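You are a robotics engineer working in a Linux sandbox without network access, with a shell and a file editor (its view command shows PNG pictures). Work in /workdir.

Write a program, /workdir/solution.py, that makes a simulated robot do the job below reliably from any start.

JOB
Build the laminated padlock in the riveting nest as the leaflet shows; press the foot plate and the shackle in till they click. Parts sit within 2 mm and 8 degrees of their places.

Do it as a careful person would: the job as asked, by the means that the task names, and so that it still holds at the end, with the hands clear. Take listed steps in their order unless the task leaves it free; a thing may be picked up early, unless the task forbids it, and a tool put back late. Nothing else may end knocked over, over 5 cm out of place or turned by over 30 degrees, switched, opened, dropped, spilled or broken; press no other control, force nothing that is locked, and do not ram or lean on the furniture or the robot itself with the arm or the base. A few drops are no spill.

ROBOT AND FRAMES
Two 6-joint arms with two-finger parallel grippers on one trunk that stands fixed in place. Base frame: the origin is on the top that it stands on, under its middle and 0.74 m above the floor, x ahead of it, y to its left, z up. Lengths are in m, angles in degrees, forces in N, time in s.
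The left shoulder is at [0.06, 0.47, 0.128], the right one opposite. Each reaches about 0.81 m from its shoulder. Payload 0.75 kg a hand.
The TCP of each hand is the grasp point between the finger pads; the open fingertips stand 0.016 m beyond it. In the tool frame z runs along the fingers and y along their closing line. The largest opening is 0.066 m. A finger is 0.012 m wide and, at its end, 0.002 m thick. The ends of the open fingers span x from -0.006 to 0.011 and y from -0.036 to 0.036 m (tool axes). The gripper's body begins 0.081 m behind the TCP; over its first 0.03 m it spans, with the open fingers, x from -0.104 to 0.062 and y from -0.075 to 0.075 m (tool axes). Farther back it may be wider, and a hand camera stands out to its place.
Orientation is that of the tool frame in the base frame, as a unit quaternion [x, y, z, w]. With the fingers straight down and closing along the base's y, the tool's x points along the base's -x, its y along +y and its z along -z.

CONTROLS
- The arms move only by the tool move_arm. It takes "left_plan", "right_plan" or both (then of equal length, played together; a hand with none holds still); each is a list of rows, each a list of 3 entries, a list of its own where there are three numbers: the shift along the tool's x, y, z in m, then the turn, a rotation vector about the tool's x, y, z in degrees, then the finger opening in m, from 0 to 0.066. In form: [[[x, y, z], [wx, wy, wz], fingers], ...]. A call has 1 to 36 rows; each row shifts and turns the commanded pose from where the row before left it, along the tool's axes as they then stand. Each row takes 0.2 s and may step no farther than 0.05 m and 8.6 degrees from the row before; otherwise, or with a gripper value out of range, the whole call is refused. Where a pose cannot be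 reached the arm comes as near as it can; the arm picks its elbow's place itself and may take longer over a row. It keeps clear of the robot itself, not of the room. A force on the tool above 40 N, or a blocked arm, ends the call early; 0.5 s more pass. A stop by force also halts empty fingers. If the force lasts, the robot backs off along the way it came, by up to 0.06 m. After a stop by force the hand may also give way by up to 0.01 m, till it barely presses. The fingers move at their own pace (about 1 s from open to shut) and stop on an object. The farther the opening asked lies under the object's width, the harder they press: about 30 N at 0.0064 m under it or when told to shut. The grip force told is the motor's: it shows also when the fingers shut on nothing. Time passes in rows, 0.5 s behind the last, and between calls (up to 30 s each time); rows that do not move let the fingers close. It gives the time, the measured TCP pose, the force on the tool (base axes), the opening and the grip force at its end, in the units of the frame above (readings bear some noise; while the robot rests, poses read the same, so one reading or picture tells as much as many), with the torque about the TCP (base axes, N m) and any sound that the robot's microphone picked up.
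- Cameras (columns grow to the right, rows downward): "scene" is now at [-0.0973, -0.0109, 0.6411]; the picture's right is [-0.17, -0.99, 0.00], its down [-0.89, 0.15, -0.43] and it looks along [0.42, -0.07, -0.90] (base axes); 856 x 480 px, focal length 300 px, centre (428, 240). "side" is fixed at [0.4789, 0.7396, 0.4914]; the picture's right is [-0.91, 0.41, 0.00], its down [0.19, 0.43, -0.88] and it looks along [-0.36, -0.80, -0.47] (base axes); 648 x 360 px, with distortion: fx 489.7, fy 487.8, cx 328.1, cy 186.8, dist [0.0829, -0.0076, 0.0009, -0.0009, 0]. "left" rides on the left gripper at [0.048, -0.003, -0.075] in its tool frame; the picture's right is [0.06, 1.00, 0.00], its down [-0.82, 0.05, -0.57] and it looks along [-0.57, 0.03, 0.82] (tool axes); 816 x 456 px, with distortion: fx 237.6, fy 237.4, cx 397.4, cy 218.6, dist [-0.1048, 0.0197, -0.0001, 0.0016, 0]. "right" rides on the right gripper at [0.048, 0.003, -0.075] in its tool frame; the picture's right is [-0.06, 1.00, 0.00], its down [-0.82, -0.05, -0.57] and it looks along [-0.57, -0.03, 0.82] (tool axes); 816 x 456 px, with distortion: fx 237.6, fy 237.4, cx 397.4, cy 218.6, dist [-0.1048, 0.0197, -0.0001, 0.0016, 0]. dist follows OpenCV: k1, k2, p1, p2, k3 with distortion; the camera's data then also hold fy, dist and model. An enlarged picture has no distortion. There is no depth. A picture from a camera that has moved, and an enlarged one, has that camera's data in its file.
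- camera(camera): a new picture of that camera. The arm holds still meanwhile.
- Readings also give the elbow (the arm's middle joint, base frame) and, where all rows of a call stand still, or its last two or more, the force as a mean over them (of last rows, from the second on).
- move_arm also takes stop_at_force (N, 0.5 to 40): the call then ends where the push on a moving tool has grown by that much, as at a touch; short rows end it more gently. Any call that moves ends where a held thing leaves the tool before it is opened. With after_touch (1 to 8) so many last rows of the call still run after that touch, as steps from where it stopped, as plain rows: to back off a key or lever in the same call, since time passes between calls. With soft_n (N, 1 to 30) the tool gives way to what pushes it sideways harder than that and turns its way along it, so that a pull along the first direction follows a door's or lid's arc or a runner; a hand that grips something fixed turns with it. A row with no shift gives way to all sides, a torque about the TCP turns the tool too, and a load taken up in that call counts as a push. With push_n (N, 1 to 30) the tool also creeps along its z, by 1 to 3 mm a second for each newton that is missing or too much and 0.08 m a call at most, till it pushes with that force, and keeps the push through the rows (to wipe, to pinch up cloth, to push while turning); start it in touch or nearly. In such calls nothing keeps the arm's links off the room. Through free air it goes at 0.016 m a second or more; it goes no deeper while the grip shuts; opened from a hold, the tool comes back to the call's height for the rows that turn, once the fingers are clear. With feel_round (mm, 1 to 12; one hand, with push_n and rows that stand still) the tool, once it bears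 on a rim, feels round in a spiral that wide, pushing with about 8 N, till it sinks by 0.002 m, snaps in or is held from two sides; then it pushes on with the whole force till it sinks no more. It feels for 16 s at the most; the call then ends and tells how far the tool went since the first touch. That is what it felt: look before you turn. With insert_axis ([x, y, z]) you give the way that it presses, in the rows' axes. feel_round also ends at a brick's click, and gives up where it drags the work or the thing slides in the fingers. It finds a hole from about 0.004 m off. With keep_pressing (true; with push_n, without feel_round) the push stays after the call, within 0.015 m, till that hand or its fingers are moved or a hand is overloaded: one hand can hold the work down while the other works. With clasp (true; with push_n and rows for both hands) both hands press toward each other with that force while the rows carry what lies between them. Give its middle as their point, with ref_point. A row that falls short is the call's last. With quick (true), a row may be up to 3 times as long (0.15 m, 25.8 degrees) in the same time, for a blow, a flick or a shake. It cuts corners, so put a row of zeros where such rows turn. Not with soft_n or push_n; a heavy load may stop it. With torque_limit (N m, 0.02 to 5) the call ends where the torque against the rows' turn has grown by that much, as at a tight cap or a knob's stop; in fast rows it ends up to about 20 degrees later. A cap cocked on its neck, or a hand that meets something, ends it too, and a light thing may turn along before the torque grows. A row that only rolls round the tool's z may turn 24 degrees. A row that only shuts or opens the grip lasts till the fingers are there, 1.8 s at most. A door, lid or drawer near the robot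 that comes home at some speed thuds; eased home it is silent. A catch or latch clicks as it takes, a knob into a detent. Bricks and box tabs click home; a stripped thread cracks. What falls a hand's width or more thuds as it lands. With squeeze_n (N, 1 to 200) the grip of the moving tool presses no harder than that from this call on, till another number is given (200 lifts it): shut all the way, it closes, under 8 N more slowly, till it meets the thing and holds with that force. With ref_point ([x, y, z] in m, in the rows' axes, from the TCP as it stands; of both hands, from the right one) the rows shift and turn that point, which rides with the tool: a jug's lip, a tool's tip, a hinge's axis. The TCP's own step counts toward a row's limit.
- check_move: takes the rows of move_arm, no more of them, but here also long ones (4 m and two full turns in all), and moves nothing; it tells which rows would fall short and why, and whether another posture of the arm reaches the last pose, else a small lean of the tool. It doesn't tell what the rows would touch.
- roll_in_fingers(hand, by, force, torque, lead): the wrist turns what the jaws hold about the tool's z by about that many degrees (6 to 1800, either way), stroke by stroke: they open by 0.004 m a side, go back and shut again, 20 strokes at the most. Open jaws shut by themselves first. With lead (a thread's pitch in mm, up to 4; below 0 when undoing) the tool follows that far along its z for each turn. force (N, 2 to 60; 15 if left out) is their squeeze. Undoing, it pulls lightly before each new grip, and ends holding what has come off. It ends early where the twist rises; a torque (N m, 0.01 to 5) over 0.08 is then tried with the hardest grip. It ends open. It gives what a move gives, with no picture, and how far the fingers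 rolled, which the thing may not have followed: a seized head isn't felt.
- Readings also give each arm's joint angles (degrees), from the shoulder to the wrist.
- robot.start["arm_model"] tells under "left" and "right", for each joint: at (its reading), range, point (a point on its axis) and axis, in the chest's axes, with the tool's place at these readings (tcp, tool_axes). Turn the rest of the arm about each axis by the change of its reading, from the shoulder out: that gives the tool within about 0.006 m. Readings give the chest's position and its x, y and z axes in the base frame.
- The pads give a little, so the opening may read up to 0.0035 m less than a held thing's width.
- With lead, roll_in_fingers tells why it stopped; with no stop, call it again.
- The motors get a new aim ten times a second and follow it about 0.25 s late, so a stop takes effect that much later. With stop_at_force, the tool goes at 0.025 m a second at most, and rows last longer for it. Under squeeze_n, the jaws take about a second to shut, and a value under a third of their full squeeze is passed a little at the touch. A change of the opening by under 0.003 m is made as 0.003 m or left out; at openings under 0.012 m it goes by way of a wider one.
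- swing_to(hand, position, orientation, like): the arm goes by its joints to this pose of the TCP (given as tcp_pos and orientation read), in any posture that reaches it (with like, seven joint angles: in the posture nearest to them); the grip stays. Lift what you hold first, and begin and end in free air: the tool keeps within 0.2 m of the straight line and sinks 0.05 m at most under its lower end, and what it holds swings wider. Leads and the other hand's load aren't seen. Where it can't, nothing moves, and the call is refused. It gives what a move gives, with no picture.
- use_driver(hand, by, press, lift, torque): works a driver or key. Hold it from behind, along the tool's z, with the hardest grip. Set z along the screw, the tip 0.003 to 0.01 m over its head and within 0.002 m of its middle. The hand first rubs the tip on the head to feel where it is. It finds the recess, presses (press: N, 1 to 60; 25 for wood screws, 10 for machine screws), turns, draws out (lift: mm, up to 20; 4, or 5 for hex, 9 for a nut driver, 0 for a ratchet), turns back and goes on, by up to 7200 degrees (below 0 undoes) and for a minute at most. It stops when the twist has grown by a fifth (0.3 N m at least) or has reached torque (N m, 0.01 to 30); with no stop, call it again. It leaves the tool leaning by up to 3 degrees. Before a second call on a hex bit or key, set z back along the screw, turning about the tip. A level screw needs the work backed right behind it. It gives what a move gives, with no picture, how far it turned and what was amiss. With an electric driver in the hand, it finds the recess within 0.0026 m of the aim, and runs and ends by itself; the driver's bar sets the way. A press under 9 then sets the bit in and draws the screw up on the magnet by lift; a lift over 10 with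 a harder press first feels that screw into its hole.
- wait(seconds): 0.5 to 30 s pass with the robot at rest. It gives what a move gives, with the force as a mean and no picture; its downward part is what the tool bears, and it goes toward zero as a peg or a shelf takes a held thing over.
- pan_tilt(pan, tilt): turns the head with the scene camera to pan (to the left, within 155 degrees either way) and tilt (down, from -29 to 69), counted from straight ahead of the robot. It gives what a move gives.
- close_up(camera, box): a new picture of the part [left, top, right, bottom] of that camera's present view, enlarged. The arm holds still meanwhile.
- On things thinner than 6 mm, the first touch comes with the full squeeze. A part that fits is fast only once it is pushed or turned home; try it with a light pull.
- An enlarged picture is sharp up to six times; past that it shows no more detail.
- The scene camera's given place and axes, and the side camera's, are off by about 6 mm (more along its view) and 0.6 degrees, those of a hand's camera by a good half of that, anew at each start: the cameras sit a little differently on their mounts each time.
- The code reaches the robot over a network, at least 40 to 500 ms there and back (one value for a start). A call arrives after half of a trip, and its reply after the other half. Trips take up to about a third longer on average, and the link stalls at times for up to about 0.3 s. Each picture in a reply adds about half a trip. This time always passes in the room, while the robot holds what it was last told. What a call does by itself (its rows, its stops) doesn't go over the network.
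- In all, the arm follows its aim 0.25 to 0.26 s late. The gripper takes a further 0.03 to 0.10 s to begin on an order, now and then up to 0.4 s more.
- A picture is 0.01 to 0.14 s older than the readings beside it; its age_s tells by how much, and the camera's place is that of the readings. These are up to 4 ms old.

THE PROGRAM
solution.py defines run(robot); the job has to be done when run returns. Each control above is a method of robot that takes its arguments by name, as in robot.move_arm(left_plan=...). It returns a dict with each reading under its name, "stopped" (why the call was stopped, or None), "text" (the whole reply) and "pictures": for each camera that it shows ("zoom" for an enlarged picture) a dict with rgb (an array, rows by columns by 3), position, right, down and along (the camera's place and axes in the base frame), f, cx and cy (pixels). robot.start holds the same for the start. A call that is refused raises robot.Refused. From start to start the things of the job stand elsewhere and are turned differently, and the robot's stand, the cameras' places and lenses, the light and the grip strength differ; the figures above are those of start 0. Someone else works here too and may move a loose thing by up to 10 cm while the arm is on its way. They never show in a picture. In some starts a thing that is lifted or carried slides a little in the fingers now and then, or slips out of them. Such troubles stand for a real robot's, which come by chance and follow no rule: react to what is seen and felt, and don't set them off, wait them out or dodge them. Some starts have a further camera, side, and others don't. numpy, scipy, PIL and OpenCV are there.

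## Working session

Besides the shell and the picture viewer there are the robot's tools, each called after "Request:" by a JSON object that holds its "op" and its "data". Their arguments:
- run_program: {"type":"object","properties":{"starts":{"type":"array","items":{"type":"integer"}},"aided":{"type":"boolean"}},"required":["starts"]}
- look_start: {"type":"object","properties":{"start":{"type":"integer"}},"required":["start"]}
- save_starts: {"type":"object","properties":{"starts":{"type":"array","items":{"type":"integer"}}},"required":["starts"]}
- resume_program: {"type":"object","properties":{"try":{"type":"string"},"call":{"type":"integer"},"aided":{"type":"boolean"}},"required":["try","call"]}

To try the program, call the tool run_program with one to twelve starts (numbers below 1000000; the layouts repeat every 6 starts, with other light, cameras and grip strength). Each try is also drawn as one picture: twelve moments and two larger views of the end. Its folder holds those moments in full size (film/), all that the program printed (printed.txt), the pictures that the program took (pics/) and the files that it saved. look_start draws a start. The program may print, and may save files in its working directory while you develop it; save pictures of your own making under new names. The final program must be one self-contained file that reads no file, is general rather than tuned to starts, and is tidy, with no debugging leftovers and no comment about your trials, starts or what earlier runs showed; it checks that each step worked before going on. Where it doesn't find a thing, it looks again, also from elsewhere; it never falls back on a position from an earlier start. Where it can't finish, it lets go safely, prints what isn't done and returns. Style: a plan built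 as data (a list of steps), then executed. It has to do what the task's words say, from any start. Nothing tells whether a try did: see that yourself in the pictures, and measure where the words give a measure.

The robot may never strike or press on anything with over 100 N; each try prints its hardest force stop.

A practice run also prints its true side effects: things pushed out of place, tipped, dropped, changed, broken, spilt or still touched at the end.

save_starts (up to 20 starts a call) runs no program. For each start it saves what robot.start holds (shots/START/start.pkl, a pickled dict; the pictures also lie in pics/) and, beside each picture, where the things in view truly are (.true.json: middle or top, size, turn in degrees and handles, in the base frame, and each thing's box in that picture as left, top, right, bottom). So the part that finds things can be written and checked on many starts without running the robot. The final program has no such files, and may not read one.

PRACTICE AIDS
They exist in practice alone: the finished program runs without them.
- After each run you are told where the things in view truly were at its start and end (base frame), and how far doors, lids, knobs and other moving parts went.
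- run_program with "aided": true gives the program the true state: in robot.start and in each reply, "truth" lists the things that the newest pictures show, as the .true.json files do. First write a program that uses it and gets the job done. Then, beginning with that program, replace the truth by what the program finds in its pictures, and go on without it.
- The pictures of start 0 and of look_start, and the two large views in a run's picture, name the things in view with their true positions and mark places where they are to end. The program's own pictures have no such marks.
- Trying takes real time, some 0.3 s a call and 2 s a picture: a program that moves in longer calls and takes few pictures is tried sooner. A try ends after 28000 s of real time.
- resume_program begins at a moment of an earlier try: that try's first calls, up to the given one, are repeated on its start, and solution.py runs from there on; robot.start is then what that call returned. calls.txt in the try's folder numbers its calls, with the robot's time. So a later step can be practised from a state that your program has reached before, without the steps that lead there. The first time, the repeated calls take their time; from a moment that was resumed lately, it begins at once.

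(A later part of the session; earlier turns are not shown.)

Request:
{"op": "run_program", "data": {"starts": [72,73,74,75,76,77,78,79,80,81,82,83]}}

```text
start 72: the program ran to its end; ended at 894 s after 674 calls; force stops 0; side effects: none; picture: runs/055_start72/film.png
truly, at the start (base frame, m): padlock bumper middle [0.198, 0.227, 0.006], turned 78.0 degrees; bore plate middle [0.025, -0.305, 0.02], turned 175.0 degrees; bore plate middle [0.034, -0.244, 0.02], turned 170.0 degrees; bore plate middle [0.043, -0.182, 0.02], turned 173.0 degrees; bore plate middle [0.052, -0.121, 0.02], turned 169.0 degrees; latch plate middle [0.26, -0.254, 0.02], turned -167.0 degrees; latch plate middle [0.25, -0.193, 0.02], turned -172.0 degrees; latch plate middle [0.24, -0.132, 0.02], turned -169.0 degrees; shackle plate middle [0.229, -0.071, 0.02], turned -173.0 degrees; shackle plate middle [0.219, -0.01, 0.02], turned -167.0 degrees; padlock core middle [0.198, 0.064, 0.011], turned 108.0 degrees; padlock cam middle [0.106, 0.221, 0.006], turned 103.0 degrees; locking dog middle [0.159, 0.305, 0.006], turned 73.0 degrees; locking dog middle [0.028, 0.297, 0.006], turned 61.0 degrees; riveted foot plate middle [0.304, 0.237, 0.022], turned 111.0 degrees; padlock shackle middle [0.025, 0.144, 0.043], turned 77.0 degrees
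truly, at the end (base frame, m): padlock bumper middle [0.105, 0.005, 0.02], turned 90.0 degrees; bore plate middle [0.105, 0.005, 0.034], turned 90.0 degrees; bore plate middle [0.105, 0.005, 0.022], turned 90.0 degrees; bore plate middle [0.105, 0.005, 0.026], turned 90.0 degrees; bore plate middle [0.106, 0.005, 0.03], turned 90.0 degrees; latch plate middle [0.105, 0.005, 0.038], turned -90.0 degrees; latch plate middle [0.106, 0.005, 0.042], turned -90.0 degrees; latch plate middle [0.105, 0.005, 0.046], turned -90.0 degrees; shackle plate middle [0.105, 0.005, 0.05], turned -90.0 degrees; shackle plate middle [0.105, 0.004, 0.054], turned -90.0 degrees; padlock core middle [0.105, 0.005, 0.031], turned 90.0 degrees; padlock cam middle [0.105, 0.005, 0.042], turned 90.0 degrees; locking dog middle [0.105, -0.005, 0.042], turned 90.0 degrees; locking dog middle [0.105, 0.015, 0.042], turned 90.0 degrees; riveted foot plate middle [0.105, 0.005, 0.038], turned 90.0 degrees; padlock shackle middle [0.105, 0.005, 0.074], turned 90.0 degrees
STOPPED 270 stopped (right hand): the held thing left the tool; the commanded pose is now the measured one
put bore plate: it slipped out of the fingers
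STOPPED 333 stopped (right hand): the held thing left the tool; the commanded pose is now the measured one
put latch plate: it slipped out of the fingers
The padlock is built.

start 73: the program ran to its end; ended at 723 s after 661 calls; force stops 0; side effects: none; picture: runs/055_start73/film.png
truly, at the start (base frame, m): padlock bumper middle [0.308, 0.133, 0.006], turned 97.0 degrees; bore plate middle [0.099, -0.313, 0.02], turned -151.0 degrees; bore plate middle [0.072, -0.258, 0.02], turned -156.0 degrees; bore plate middle [0.045, -0.202, 0.02], turned -153.0 degrees; bore plate middle [0.018, -0.146, 0.02], turned -157.0 degrees; latch plate middle [0.214, -0.29, 0.02], turned -172.0 degrees; latch plate middle [0.209, -0.228, 0.02], turned -177.0 degrees; latch plate middle [0.203, -0.167, 0.02], turned -174.0 degrees; shackle plate middle [0.198, -0.105, 0.02], turned -178.0 degrees; shackle plate middle [0.193, -0.043, 0.02], turned -172.0 degrees; padlock core middle [0.09, 0.154, 0.011], turned 92.0 degrees; padlock cam middle [0.212, 0.156, 0.006], turned 120.0 degrees; locking dog middle [0.078, 0.263, 0.006], turned 59.0 degrees; locking dog middle [0.193, 0.227, 0.006], turned 75.0 degrees; riveted foot plate middle [0.15, 0.253, 0.022], turned 87.0 degrees; padlock shackle middle [-0.002, 0.246, 0.043], turned 111.0 degrees
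truly, at the end (base frame, m): padlock bumper middle [0.105, 0.005, 0.02], turned 90.0 degrees; bore plate middle [0.105, 0.005, 0.034], turned -90.0 degrees; bore plate middle [0.105, 0.005, 0.022], turned -90.0 degrees; bore plate middle [0.105, 0.005, 0.026], turned -90.0 degrees; bore plate middle [0.105, 0.005, 0.03], turned -90.0 degrees; latch plate middle [0.105, 0.005, 0.038], turned -90.0 degrees; latch plate middle [0.105, 0.005, 0.042], turned -90.0 degrees; latch plate middle [0.105, 0.005, 0.046], turned -90.0 degrees; shackle plate middle [0.105, 0.005, 0.05], turned -90.0 degrees; shackle plate middle [0.105, 0.004, 0.054], turned -90.0 degrees; padlock core middle [0.105, 0.005, 0.031], turned 90.0 degrees; padlock cam middle [0.105, 0.005, 0.042], turned 90.0 degrees; locking dog middle [0.105, 0.015, 0.042], turned 90.0 degrees; locking dog middle [0.105, -0.005, 0.042], turned 90.0 degrees; riveted foot plate middle [0.105, 0.005, 0.038], turned 90.0 degrees; padlock shackle middle [0.105, 0.005, 0.074], turned 90.0 degrees
STOPPED 216 stopped (left hand): the held thing left the tool; the commanded pose is now the measured one
STOPPED 239 stopped (right hand): the held thing left the tool; the commanded pose is now the measured one
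put bore plate: it slipped out of the fingers
The padlock is built.

start 74: the program ran to its end; ended at 992 s after 810 calls; force stops 0; side effects: none; picture: runs/055_start74/film.png
truly, at the start (base frame, m): padlock bumper middle [0.133, 0.219, 0.006], turned 98.0 degrees; bore plate middle [0.064, -0.29, 0.02], turned -175.0 degrees; bore plate middle [0.062, -0.228, 0.02], turned 180.0 degrees; bore plate middle [0.06, -0.166, 0.02], turned -177.0 degrees; bore plate middle [0.058, -0.104, 0.02], turned 179.0 degrees; latch plate middle [0.297, -0.214, 0.02], turned -168.0 degrees; latch plate middle [0.287, -0.152, 0.02], turned -173.0 degrees; latch plate middle [0.277, -0.091, 0.02], turned -170.0 degrees; shackle plate middle [0.267, -0.03, 0.02], turned -174.0 degrees; shackle plate middle [0.257, 0.031, 0.02], turned -168.0 degrees; padlock core middle [0.26, 0.101, 0.011], turned 120.0 degrees; padlock cam middle [0.259, 0.23, 0.006], turned 105.0 degrees; locking dog middle [0.178, 0.323, 0.006], turned 46.0 degrees; locking dog middle [0.258, 0.306, 0.006], turned 121.0 degrees; riveted foot plate middle [0.345, 0.295, 0.022], turned 101.0 degrees; padlock shackle middle [0.003, 0.201, 0.043], turned 74.0 degrees
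truly, at the end (base frame, m): padlock bumper middle [0.155, 0.055, 0.02], turned 90.0 degrees; bore plate middle [0.156, 0.055, 0.022], turned -90.0 degrees; bore plate middle [0.155, 0.055, 0.026], turned -90.0 degrees; bore plate middle [0.155, 0.055, 0.03], turned -90.0 degrees; bore plate middle [0.155, 0.055, 0.034], turned 90.0 degrees; latch plate middle [0.155, 0.055, 0.038], turned -90.0 degrees; latch plate middle [0.156, 0.055, 0.042], turned -90.0 degrees; latch plate middle [0.155, 0.055, 0.046], turned -90.0 degrees; shackle plate middle [0.156, 0.054, 0.05], turned -90.0 degrees; shackle plate middle [0.155, 0.054, 0.054], turned 90.0 degrees; padlock core middle [0.155, 0.055, 0.031], turned 90.0 degrees; padlock cam middle [0.155, 0.055, 0.042], turned 90.0 degrees; locking dog middle [0.155, 0.044, 0.042], turned 90.0 degrees; locking dog middle [0.155, 0.065, 0.042], turned 90.0 degrees; riveted foot plate middle [0.155, 0.055, 0.038], turned 90.0 degrees; padlock shackle middle [0.155, 0.055, 0.074], turned 90.0 degrees
STOPPED 221 stopped in row 2 (left hand): the held thing left the tool; the commanded pose is now the measured one
STOPPED 306 stopped (right hand): the held thing left the tool; the commanded pose is now the measured one
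put bore plate: it slipped out of the fingers
put cam: it doesn't go in
STOPPED 719 stopped (right hand): the held thing left the tool; the commanded pose is now the measured one
put shackle plate: it slipped out of the fingers
The padlock is built.

start 75: the program ran to its end; ended at 1119 s after 736 calls; force stops 0; side effects: none; picture: runs/055_start75/film.png
truly, at the start (base frame, m): padlock bumper middle [0.082, -0.101, 0.006], turned -102.0 degrees; bore plate middle [0.325, 0.225, 0.02], turned -2.0 degrees; bore plate middle [0.32, 0.164, 0.02], turned -7.0 degrees; bore plate middle [0.315, 0.102, 0.02], turned -4.0 degrees; bore plate middle [0.31, 0.04, 0.02], turned -8.0 degrees; latch plate middle [0.072, 0.332, 0.02], turned 0.0 degrees; latch plate middle [0.069, 0.27, 0.02], turned -5.0 degrees; latch plate middle [0.066, 0.208, 0.02], turned -2.0 degrees; shackle plate middle [0.063, 0.146, 0.02], turned -6.0 degrees; shackle plate middle [0.06, 0.084, 0.02], turned 0.0 degrees; padlock core middle [0.234, -0.131, 0.011], turned -106.0 degrees; padlock cam middle [0.272, -0.147, 0.006], turned -55.0 degrees; locking dog middle [0.114, -0.248, 0.006], turned -97.0 degrees; locking dog middle [0.155, -0.39, 0.006], turned -50.0 degrees; riveted foot plate middle [0.097, -0.315, 0.022], turned -62.0 degrees; padlock shackle middle [0.265, -0.286, 0.043], turned -112.0 degrees
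truly, at the end (base frame, m): padlock bumper middle [0.195, -0.005, 0.02], turned -90.0 degrees; bore plate middle [0.195, -0.005, 0.022], turned -90.0 degrees; bore plate middle [0.195, -0.005, 0.026], turned -90.0 degrees; bore plate middle [0.195, -0.005, 0.03], turned -90.0 degrees; bore plate middle [0.195, -0.005, 0.034], turned -90.0 degrees; latch plate middle [0.195, -0.004, 0.046], turned 90.0 degrees; latch plate middle [0.195, -0.005, 0.038], turned -90.0 degrees; latch plate middle [0.195, -0.005, 0.042], turned -90.0 degrees; shackle plate middle [0.195, -0.005, 0.05], turned -90.0 degrees; shackle plate middle [0.195, -0.004, 0.054], turned -90.0 degrees; padlock core middle [0.195, -0.005, 0.031], turned -90.0 degrees; padlock cam middle [0.195, -0.005, 0.042], turned -90.0 degrees; locking dog middle [0.195, 0.006, 0.042], turned -90.0 degrees; riveted foot plate middle [0.195, -0.005, 0.038], turned -90.0 degrees; padlock shackle middle [0.195, -0.005, 0.074], turned -90.0 degrees; shackle stand middle [0.265, -0.287, 0.012], turned -112.0 degrees
put bumper: it can't be made out from close by
The padlock is built.

start 76: the program ran to its end; ended at 984 s after 698 calls; force stops 0; side effects: none; picture: runs/055_start76/film.png
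truly, at the start (base frame, m): padlock bumper middle [0.178, 0.21, 0.006], turned 103.0 degrees; bore plate middle [0.093, -0.311, 0.02], turned -143.0 degrees; bore plate middle [0.059, -0.26, 0.02], turned -148.0 degrees; bore plate middle [0.024, -0.208, 0.02], turned -145.0 degrees; bore plate middle [-0.01, -0.157, 0.02], turned -149.0 degrees; latch plate middle [0.192, -0.344, 0.02], turned 162.0 degrees; latch plate middle [0.215, -0.286, 0.02], turned 157.0 degrees; latch plate middle [0.238, -0.228, 0.02], turned 160.0 degrees; shackle plate middle [0.26, -0.171, 0.02], turned 156.0 degrees; shackle plate middle [0.283, -0.113, 0.02], turned 162.0 degrees; padlock core middle [0.108, 0.18, 0.011], turned 121.0 degrees; padlock cam middle [0.066, 0.113, 0.006], turned 118.0 degrees; locking dog middle [0.049, 0.288, 0.006], turned 70.0 degrees; locking dog middle [-0.013, 0.369, 0.006], turned 106.0 degrees; riveted foot plate middle [0.227, 0.299, 0.022], turned 87.0 degrees; padlock shackle middle [0.018, 0.197, 0.043], turned 76.0 degrees
truly, at the end (base frame, m): padlock bumper middle [0.105, 0.005, 0.02], turned 90.0 degrees; bore plate middle [0.105, 0.005, 0.026], turned -90.0 degrees; bore plate middle [0.105, 0.005, 0.022], turned -90.0 degrees; bore plate middle [0.105, 0.005, 0.03], turned -90.0 degrees; bore plate middle [0.105, 0.005, 0.034], turned -90.0 degrees; latch plate middle [0.105, 0.004, 0.038], turned -90.0 degrees; latch plate middle [0.105, 0.005, 0.042], turned -90.0 degrees; latch plate middle [0.105, 0.004, 0.046], turned -90.0 degrees; shackle plate middle [0.105, 0.004, 0.05], turned -90.0 degrees; shackle plate middle [0.105, 0.004, 0.054], turned -90.0 degrees; padlock core middle [0.105, 0.005, 0.031], turned 90.0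 degrees; padlock cam middle [0.105, 0.005, 0.042], turned -90.0 degrees; locking dog middle [0.105, 0.015, 0.042], turned 90.0 degrees; locking dog middle [0.105, -0.006, 0.042], turned 90.0 degrees; riveted foot plate middle [0.105, 0.005, 0.038], turned 90.0 degrees; padlock shackle middle [0.105, 0.005, 0.074], turned 90.0 degrees
STOPPED 271 stopped (right hand): the held thing left the tool; the commanded pose is now the measured one
put bore plate: it slipped out of the fingers
The padlock is built.

start 77: the program ran to its end; ended at 1005 s after 754 calls; force stops 0; side effects: none; picture: runs/055_start77/film.png
truly, at the start (base frame, m): padlock bumper middle [0.299, 0.078, 0.006], turned 116.0 degrees; bore plate middle [0.014, -0.298, 0.02], turned 176.0 degrees; bore plate middle [0.021, -0.237, 0.02], turned 171.0 degrees; bore plate middle [0.028, -0.175, 0.02], turned 174.0 degrees; bore plate middle [0.036, -0.114, 0.02], turned 170.0 degrees; latch plate middle [0.29, -0.409, 0.02], turned -162.0 degrees; latch plate middle [0.274, -0.349, 0.02], turned -167.0 degrees; latch plate middle [0.258, -0.289, 0.02], turned -164.0 degrees; shackle plate middle [0.242, -0.229, 0.02], turned -168.0 degrees; shackle plate middle [0.227, -0.169, 0.02], turned -162.0 degrees; padlock core middle [-0.008, 0.168, 0.011], turned 61.0 degrees; padlock cam middle [0.209, 0.226, 0.006], turned 115.0 degrees; locking dog middle [0.151, 0.258, 0.006], turned 72.0 degrees; locking dog middle [-0.025, 0.249, 0.006], turned 114.0 degrees; riveted foot plate middle [0.278, 0.182, 0.022], turned 70.0 degrees; padlock shackle middle [0.047, 0.278, 0.043], turned 96.0 degrees
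truly, at the end (base frame, m): padlock bumper middle [0.105, 0.005, 0.02], turned 90.0 degrees; bore plate middle [0.105, 0.004, 0.022], turned 90.0 degrees; bore plate middle [0.105, 0.005, 0.026], turned -90.0 degrees; bore plate middle [0.105, 0.005, 0.03], turned 90.0 degrees; bore plate middle [0.105, 0.004, 0.034], turned 90.0 degrees; latch plate middle [0.105, 0.004, 0.038], turned -90.0 degrees; latch plate middle [0.105, 0.005, 0.042], turned -90.0 degrees; latch plate middle [0.105, 0.004, 0.046], turned -90.0 degrees; shackle plate middle [0.105, 0.005, 0.05], turned -90.0 degrees; shackle plate middle [0.105, 0.005, 0.054], turned -90.0 degrees; padlock core middle [0.106, 0.005, 0.031], turned 90.0 degrees; padlock cam middle [0.105, 0.005, 0.042], turned 90.0 degrees; locking dog middle [0.105, 0.015, 0.042], turned 90.0 degrees; locking dog middle [0.105, -0.006, 0.042], turned 90.0 degrees; riveted foot plate middle [0.105, 0.005, 0.038], turned 90.0 degrees; padlock shackle middle [0.105, 0.005, 0.074], turned 90.0 degrees
put bumper: it doesn't go down
STOPPED 153 stopped (left hand): the held thing left the tool; the commanded pose is now the measured one
put foot plate: it slipped out of the fingers
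STOPPED 228 stopped (right hand): the held thing left the tool; the commanded pose is now the measured one
put bore plate: it slipped out of the fingers
STOPPED 340 stopped in row 1 (left hand): the held thing left the tool; the commanded pose is now the measured one
The padlock is built.

start 78: the program ran to its end; ended at 665 s after 636 calls; force stops 0; side effects: none; picture: runs/055_start78/film.png
truly, at the start (base frame, m): padlock bumper middle [0.198, 0.227, 0.006], turned 78.0 degrees; bore plate middle [0.025, -0.305, 0.02], turned 175.0 degrees; bore plate middle [0.034, -0.244, 0.02], turned 170.0 degrees; bore plate middle [0.043, -0.182, 0.02], turned 173.0 degrees; bore plate middle [0.052, -0.121, 0.02], turned 169.0 degrees; latch plate middle [0.26, -0.254, 0.02], turned -167.0 degrees; latch plate middle [0.25, -0.193, 0.02], turned -172.0 degrees; latch plate middle [0.24, -0.132, 0.02], turned -169.0 degrees; shackle plate middle [0.229, -0.071, 0.02], turned -173.0 degrees; shackle plate middle [0.219, -0.01, 0.02], turned -167.0 degrees; padlock core middle [0.198, 0.064, 0.011], turned 108.0 degrees; padlock cam middle [0.106, 0.221, 0.006], turned 103.0 degrees; locking dog middle [0.159, 0.305, 0.006], turned 73.0 degrees; locking dog middle [0.028, 0.297, 0.006], turned 61.0 degrees; riveted foot plate middle [0.304, 0.237, 0.022], turned 111.0 degrees; padlock shackle middle [0.025, 0.144, 0.043], turned 77.0 degrees
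truly, at the end (base frame, m): padlock bumper middle [0.105, 0.005, 0.02], turned 90.0 degrees; bore plate middle [0.105, 0.004, 0.034], turned 90.0 degrees; bore plate middle [0.105, 0.005, 0.022], turned 90.0 degrees; bore plate middle [0.105, 0.005, 0.026], turned 90.0 degrees; bore plate middle [0.105, 0.005, 0.03], turned 90.0 degrees; latch plate middle [0.105, 0.004, 0.038], turned -90.0 degrees; latch plate middle [0.105, 0.005, 0.042], turned -90.0 degrees; latch plate middle [0.105, 0.004, 0.046], turned -90.0 degrees; shackle plate middle [0.105, 0.004, 0.05], turned -90.0 degrees; shackle plate middle [0.105, 0.004, 0.054], turned -90.0 degrees; padlock core middle [0.105, 0.005, 0.031], turned 90.0 degrees; padlock cam middle [0.106, 0.005, 0.042], turned 90.0 degrees; locking dog middle [0.105, -0.006, 0.042], turned 90.0 degrees; locking dog middle [0.106, 0.015, 0.042], turned 90.0 degrees; riveted foot plate middle [0.105, 0.005, 0.038], turned 90.0 degrees; padlock shackle middle [0.105, 0.005, 0.074], turned 90.0 degrees
The padlock is built.

start 79: the program ran to its end; ended at 928 s after 686 calls; force stops 0; side effects: none; picture: runs/055_start79/film.png
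truly, at the start (base frame, m): padlock bumper middle [0.308, 0.133, 0.006], turned 97.0 degrees; bore plate middle [0.099, -0.313, 0.02], turned -151.0 degrees; bore plate middle [0.072, -0.258, 0.02], turned -156.0 degrees; bore plate middle [0.045, -0.202, 0.02], turned -153.0 degrees; bore plate middle [0.018, -0.146, 0.02], turned -157.0 degrees; latch plate middle [0.214, -0.29, 0.02], turned -172.0 degrees; latch plate middle [0.209, -0.228, 0.02], turned -177.0 degrees; latch plate middle [0.203, -0.166, 0.02], turned -174.0 degrees; shackle plate middle [0.198, -0.105, 0.02], turned -178.0 degrees; shackle plate middle [0.193, -0.043, 0.02], turned -172.0 degrees; padlock core middle [0.09, 0.154, 0.011], turned 92.0 degrees; padlock cam middle [0.212, 0.156, 0.006], turned 120.0 degrees; locking dog middle [0.078, 0.263, 0.006], turned 59.0 degrees; locking dog middle [0.193, 0.227, 0.006], turned 75.0 degrees; riveted foot plate middle [0.15, 0.253, 0.022], turned 87.0 degrees; padlock shackle middle [-0.002, 0.246, 0.043], turned 111.0 degrees
truly, at the end (base frame, m): padlock bumper middle [0.105, 0.005, 0.02], turned 90.0 degrees; bore plate middle [0.105, 0.005, 0.034], turned -90.0 degrees; bore plate middle [0.105, 0.005, 0.022], turned -90.0 degrees; bore plate middle [0.105, 0.005, 0.026], turned -90.0 degrees; bore plate middle [0.105, 0.005, 0.03], turned -90.0 degrees; latch plate middle [0.105, 0.004, 0.038], turned -90.0 degrees; latch plate middle [0.105, 0.004, 0.042], turned -90.0 degrees; latch plate middle [0.105, 0.004, 0.046], turned -90.0 degrees; shackle plate middle [0.105, 0.004, 0.05], turned -90.0 degrees; shackle plate middle [0.105, 0.004, 0.054], turned -90.0 degrees; padlock core middle [0.105, 0.005, 0.031], turned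 90.0 degrees; padlock cam middle [0.105, 0.005, 0.042], turned 90.0 degrees; locking dog middle [0.105, 0.015, 0.042], turned 90.0 degrees; locking dog middle [0.105, -0.006, 0.042], turned 90.0 degrees; riveted foot plate middle [0.105, 0.005, 0.038], turned 90.0 degrees; padlock shackle middle [0.105, 0.005, 0.074], turned 90.0 degrees
STOPPED 131 stopped in row 1 (right hand): the held thing left the tool; the commanded pose is now the measured one
put bore plate: it slipped out of the fingers
The padlock is built.

start 80: the program ran to its end; ended at 895 s after 713 calls; force stops 0; side effects: none; picture: runs/055_start80/film.png
truly, at the start (base frame, m): padlock bumper middle [0.133, 0.219, 0.006], turned 98.0 degrees; bore plate middle [0.064, -0.29, 0.02], turned -175.0 degrees; bore plate middle [0.062, -0.228, 0.02], turned 180.0 degrees; bore plate middle [0.06, -0.166, 0.02], turned -177.0 degrees; bore plate middle [0.058, -0.104, 0.02], turned 179.0 degrees; latch plate middle [0.297, -0.214, 0.02], turned -168.0 degrees; latch plate middle [0.287, -0.152, 0.02], turned -173.0 degrees; latch plate middle [0.277, -0.091, 0.02], turned -170.0 degrees; shackle plate middle [0.267, -0.03, 0.02], turned -174.0 degrees; shackle plate middle [0.257, 0.031, 0.02], turned -168.0 degrees; padlock core middle [0.26, 0.101, 0.011], turned 120.0 degrees; padlock cam middle [0.259, 0.23, 0.006], turned 105.0 degrees; locking dog middle [0.178, 0.323, 0.006], turned 46.0 degrees; locking dog middle [0.258, 0.306, 0.006], turned 121.0 degrees; riveted foot plate middle [0.345, 0.295, 0.022], turned 101.0 degrees; padlock shackle middle [0.003, 0.201, 0.043], turned 74.0 degrees
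truly, at the end (base frame, m): padlock bumper middle [0.155, 0.055, 0.02], turned 90.0 degrees; bore plate middle [0.155, 0.055, 0.022], turned -90.0 degrees; bore plate middle [0.155, 0.055, 0.026], turned -90.0 degrees; bore plate middle [0.155, 0.055, 0.03], turned -90.0 degrees; bore plate middle [0.156, 0.055, 0.034], turned 90.0 degrees; latch plate middle [0.156, 0.055, 0.038], turned -90.0 degrees; latch plate middle [0.156, 0.055, 0.042], turned -90.0 degrees; latch plate middle [0.155, 0.054, 0.046], turned -90.0 degrees; shackle plate middle [0.155, 0.054, 0.05], turned -90.0 degrees; shackle plate middle [0.156, 0.054, 0.054], turned -90.0 degrees; padlock core middle [0.155, 0.055, 0.031], turned 90.0 degrees; padlock cam middle [0.155, 0.055, 0.042], turned 90.0 degrees; locking dog middle [0.155, 0.044, 0.042], turned 90.0 degrees; locking dog middle [0.155, 0.065, 0.042], turned 90.0 degrees; riveted foot plate middle [0.155, 0.055, 0.038], turned 90.0 degrees; padlock shackle middle [0.155, 0.055, 0.074], turned 90.0 degrees
put bumper: it can't be made out from close by
STOPPED 266 stopped (right hand): the held thing left the tool; the commanded pose is now the measured one
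put bore plate: it slipped out of the fingers
STOPPED 331 stopped (right hand): the held thing left the tool; the commanded pose is now the measured one
put bore plate: it slipped out of the fingers
The padlock is built.

start 81: the program ran to its end; ended at 1177 s after 755 calls; force stops 0; side effects: none; picture: runs/055_start81/film.png
truly, at the start (base frame, m): padlock bumper middle [0.082, -0.101, 0.006], turned -102.0 degrees; bore plate middle [0.325, 0.225, 0.02], turned -2.0 degrees; bore plate middle [0.32, 0.164, 0.02], turned -7.0 degrees; bore plate middle [0.315, 0.102, 0.02], turned -4.0 degrees; bore plate middle [0.31, 0.04, 0.02], turned -8.0 degrees; latch plate middle [0.072, 0.332, 0.02], turned 0.0 degrees; latch plate middle [0.069, 0.27, 0.02], turned -5.0 degrees; latch plate middle [0.066, 0.208, 0.02], turned -2.0 degrees; shackle plate middle [0.063, 0.146, 0.02], turned -6.0 degrees; shackle plate middle [0.06, 0.084, 0.02], turned 0.0 degrees; padlock core middle [0.234, -0.131, 0.011], turned -106.0 degrees; padlock cam middle [0.272, -0.147, 0.006], turned -55.0 degrees; locking dog middle [0.114, -0.248, 0.006], turned -97.0 degrees; locking dog middle [0.155, -0.39, 0.006], turned -50.0 degrees; riveted foot plate middle [0.097, -0.315, 0.022], turned -62.0 degrees; padlock shackle middle [0.265, -0.286, 0.043], turned -112.0 degrees
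truly, at the end (base frame, m): padlock bumper middle [0.195, -0.005, 0.02], turned -90.0 degrees; bore plate middle [0.195, -0.005, 0.022], turned -90.0 degrees; bore plate middle [0.195, -0.005, 0.026], turned -90.0 degrees; bore plate middle [0.195, -0.005, 0.03], turned -90.0 degrees; bore plate middle [0.195, -0.005, 0.034], turned -90.0 degrees; latch plate middle [0.195, -0.005, 0.046], turned -90.0 degrees; latch plate middle [0.195, -0.004, 0.038], turned -90.0 degrees; latch plate middle [0.195, -0.005, 0.042], turned -90.0 degrees; shackle plate middle [0.195, -0.005, 0.05], turned -90.0 degrees; shackle plate middle [0.195, -0.005, 0.054], turned -90.0 degrees; padlock core middle [0.195, -0.005, 0.031], turned -90.0 degrees; padlock cam middle [0.195, -0.005, 0.042], turned -90.0 degrees; locking dog middle [0.195, 0.006, 0.042], turned -90.0 degrees; locking dog middle [0.195, -0.015, 0.042], turned -90.0 degrees; riveted foot plate middle [0.195, -0.005, 0.038], turned -90.0 degrees; padlock shackle middle [0.195, -0.005, 0.074], turned -90.0 degrees
put foot plate: it can't be made out from close by
The padlock is built.

start 82: the program ran to its end; ended at 1007 s after 735 calls; force stops 0; side effects: none; picture: runs/055_start82/film.png
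truly, at the start (base frame, m): padlock bumper middle [0.178, 0.21, 0.006], turned 103.0 degrees; bore plate middle [0.093, -0.311, 0.02], turned -143.0 degrees; bore plate middle [0.059, -0.26, 0.02], turned -148.0 degrees; bore plate middle [0.024, -0.208, 0.02], turned -145.0 degrees; bore plate middle [-0.01, -0.157, 0.02], turned -149.0 degrees; latch plate middle [0.192, -0.344, 0.02], turned 162.0 degrees; latch plate middle [0.215, -0.286, 0.02], turned 157.0 degrees; latch plate middle [0.238, -0.228, 0.02], turned 160.0 degrees; shackle plate middle [0.26, -0.171, 0.02], turned 156.0 degrees; shackle plate middle [0.283, -0.113, 0.02], turned 162.0 degrees; padlock core middle [0.108, 0.18, 0.011], turned 121.0 degrees; padlock cam middle [0.066, 0.113, 0.006], turned 118.0 degrees; locking dog middle [0.049, 0.288, 0.006], turned 70.0 degrees; locking dog middle [-0.013, 0.369, 0.006], turned 106.0 degrees; riveted foot plate middle [0.227, 0.299, 0.022], turned 87.0 degrees; padlock shackle middle [0.018, 0.197, 0.043], turned 76.0 degrees
truly, at the end (base frame, m): padlock bumper middle [0.105, 0.005, 0.02], turned 90.0 degrees; bore plate middle [0.105, 0.005, 0.022], turned -90.0 degrees; bore plate middle [0.105, 0.005, 0.026], turned -90.0 degrees; bore plate middle [0.105, 0.005, 0.03], turned -90.0 degrees; bore plate middle [0.105, 0.005, 0.034], turned -90.0 degrees; latch plate middle [0.105, 0.005, 0.038], turned -90.0 degrees; latch plate middle [0.105, 0.005, 0.042], turned -90.0 degrees; latch plate middle [0.105, 0.005, 0.046], turned -90.0 degrees; shackle plate middle [0.105, 0.005, 0.05], turned -90.0 degrees; shackle plate middle [0.105, 0.005, 0.054], turned -90.0 degrees; padlock core middle [0.105, 0.005, 0.031], turned 90.0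 degrees; padlock cam middle [0.105, 0.005, 0.042], turned 90.0 degrees; locking dog middle [0.105, 0.015, 0.042], turned 90.0 degrees; riveted foot plate middle [0.105, 0.005, 0.038], turned 90.0 degrees; padlock shackle middle [0.105, 0.005, 0.074], turned 90.0 degrees; long plate rest middle [0.238, -0.228, 0.009], turned 69.0 degrees
put bore plate: it doesn't go down
The padlock is built.

start 83: the program ran to its end; ended at 2103 s after 1083 calls; force stops 1, the hardest at 40 N; side effects: none; picture: runs/055_start83/film.png
truly, at the start (base frame, m): padlock bumper middle [0.299, 0.078, 0.006], turned 116.0 degrees; bore plate middle [0.014, -0.298, 0.02], turned 176.0 degrees; bore plate middle [0.021, -0.237, 0.02], turned 171.0 degrees; bore plate middle [0.028, -0.175, 0.02], turned 174.0 degrees; bore plate middle [0.036, -0.114, 0.02], turned 170.0 degrees; latch plate middle [0.29, -0.409, 0.02], turned -162.0 degrees; latch plate middle [0.274, -0.349, 0.02], turned -167.0 degrees; latch plate middle [0.258, -0.289, 0.02], turned -164.0 degrees; shackle plate middle [0.242, -0.229, 0.02], turned -168.0 degrees; shackle plate middle [0.227, -0.169, 0.02], turned -162.0 degrees; padlock core middle [-0.008, 0.168, 0.011], turned 61.0 degrees; padlock cam middle [0.209, 0.226, 0.006], turned 115.0 degrees; locking dog middle [0.151, 0.258, 0.006], turned 72.0 degrees; locking dog middle [-0.025, 0.249, 0.006], turned 114.0 degrees; riveted foot plate middle [0.278, 0.182, 0.022], turned 70.0 degrees; padlock shackle middle [0.047, 0.278, 0.043], turned 96.0 degrees
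truly, at the end (base frame, m): padlock bumper middle [0.105, -0.008, 0.022], turned 90.0 degrees; bore plate middle [0.105, -0.008, 0.025], turned 90.0 degrees; bore plate middle [0.105, -0.008, 0.029], turned -90.0 degrees; bore plate middle [0.105, -0.008, 0.033], turned 90.0 degrees; bore plate middle [0.105, -0.007, 0.037], turned 90.0 degrees; latch plate middle [0.105, -0.007, 0.041], turned -89.0 degrees; latch plate middle [0.183, 0.214, 0.002], turned -47.0 degrees; latch plate middle [0.185, 0.215, 0.006], turned 134.0 degrees; shackle plate middle [0.242, -0.229, 0.02], turned -168.0 degrees; shackle plate middle [0.227, -0.169, 0.02], turned -162.0 degrees; padlock core middle [0.106, -0.008, 0.034], turned 90.0 degrees; padlock cam middle [0.105, -0.007, 0.044], turned 90.0 degrees; locking dog middle [0.105, 0.004, 0.044], turned 90.0 degrees; locking dog middle [0.105, -0.017, 0.045], turned 91.0 degrees; riveted foot plate middle [0.105, -0.007, 0.04], turned 90.0 degrees; padlock shackle middle [0.047, 0.278, 0.043], turned 96.0 degrees
put foot plate: it can't be made out from close by
STOPPED 176 stopped in row 1 (right hand): the held thing left the tool; the commanded pose is now the measured one
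put bore plate: it slipped out of the fingers
STOPPED 383 stopped (right hand): the held thing left the tool; the commanded pose is now the measured one
put latch plate: it slipped out of the fingers
STOPPED 416 stopped (right hand): the held thing left the tool; the commanded pose is now the measured one
put latch plate: it slipped out of the fingers
STOPPED 609 stopped (right hand): the held thing left the tool; the commanded pose is now the measured one
put latch plate: it slipped out of the fingers
STOPPED 634 stopped (right hand): the held thing left the tool; the commanded pose is now the measured one
put latch plate: it slipped out of the fingers
STOPPED 671 stopped (left hand): the force on the tool passed its limit at 40 N (the readings are from after the stop); the commanded pose is now the measured one
put latch plate: it isn't where it was
put latch plate: no latch plate in sight
put latch plate: it doesn't go in
STOPPED 886 stopped (left hand): the held thing left the tool; the commanded pose is now the measured one
put latch plate: it slipped out of the fingers
put latch plate: it doesn't go in
put latch plate: it doesn't go in
Gave up at: put latch plate. Not done: put latch plate, put shackle plate, put shackle plate, put shackle, press shackle
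```

```bash
cd /workdir; ls; wc -l src/*.py; cat mk.sh; cat tr.sh; ls runs | tail -30
```

```text
mk.sh
old
pics
runs
shots
solution.py
src
start0
tr.sh
w
  136 src/a_geom.py
  199 src/b_shapes.py
  207 src/c_vision.py
  275 src/d_arm.py
  845 src/e_job.py
 1662 total
#!/bin/bash
# usage: mk.sh file...   (library + dev hooks + experiment)
cd /workdir; cat src/[a-e]_*.py w/dev.py "$@" > solution.py; python3 -c "import ast;ast.parse(open('solution.py').read())"
#!/bin/bash
# usage: tr.sh run from to [extra exclusion regex]
grep -vE "hunt [a-z]|  above|view_nest|sight [a-z]|measure_load [a-z]${4:+|$4}" /workdir/runs/$1/trace.txt | awk -v a=$2 -v b=$3 '$1>=a && $1<=b' | sed -e 's/array(//g; s/np\.//g; s/  */ /g' | cut -c1-140
048_start50
049_start50
050_start48
051_start52
052_start60
052_start61
052_start62
052_start63
052_start64
052_start65
052_start66
052_start67
052_start68
052_start69
052_start70
052_start71
053_start66
054_start66
055_start72
055_start73
055_start74
055_start75
055_start76
055_start77
055_start78
055_start79
055_start80
055_start81
055_start82
055_start83
```

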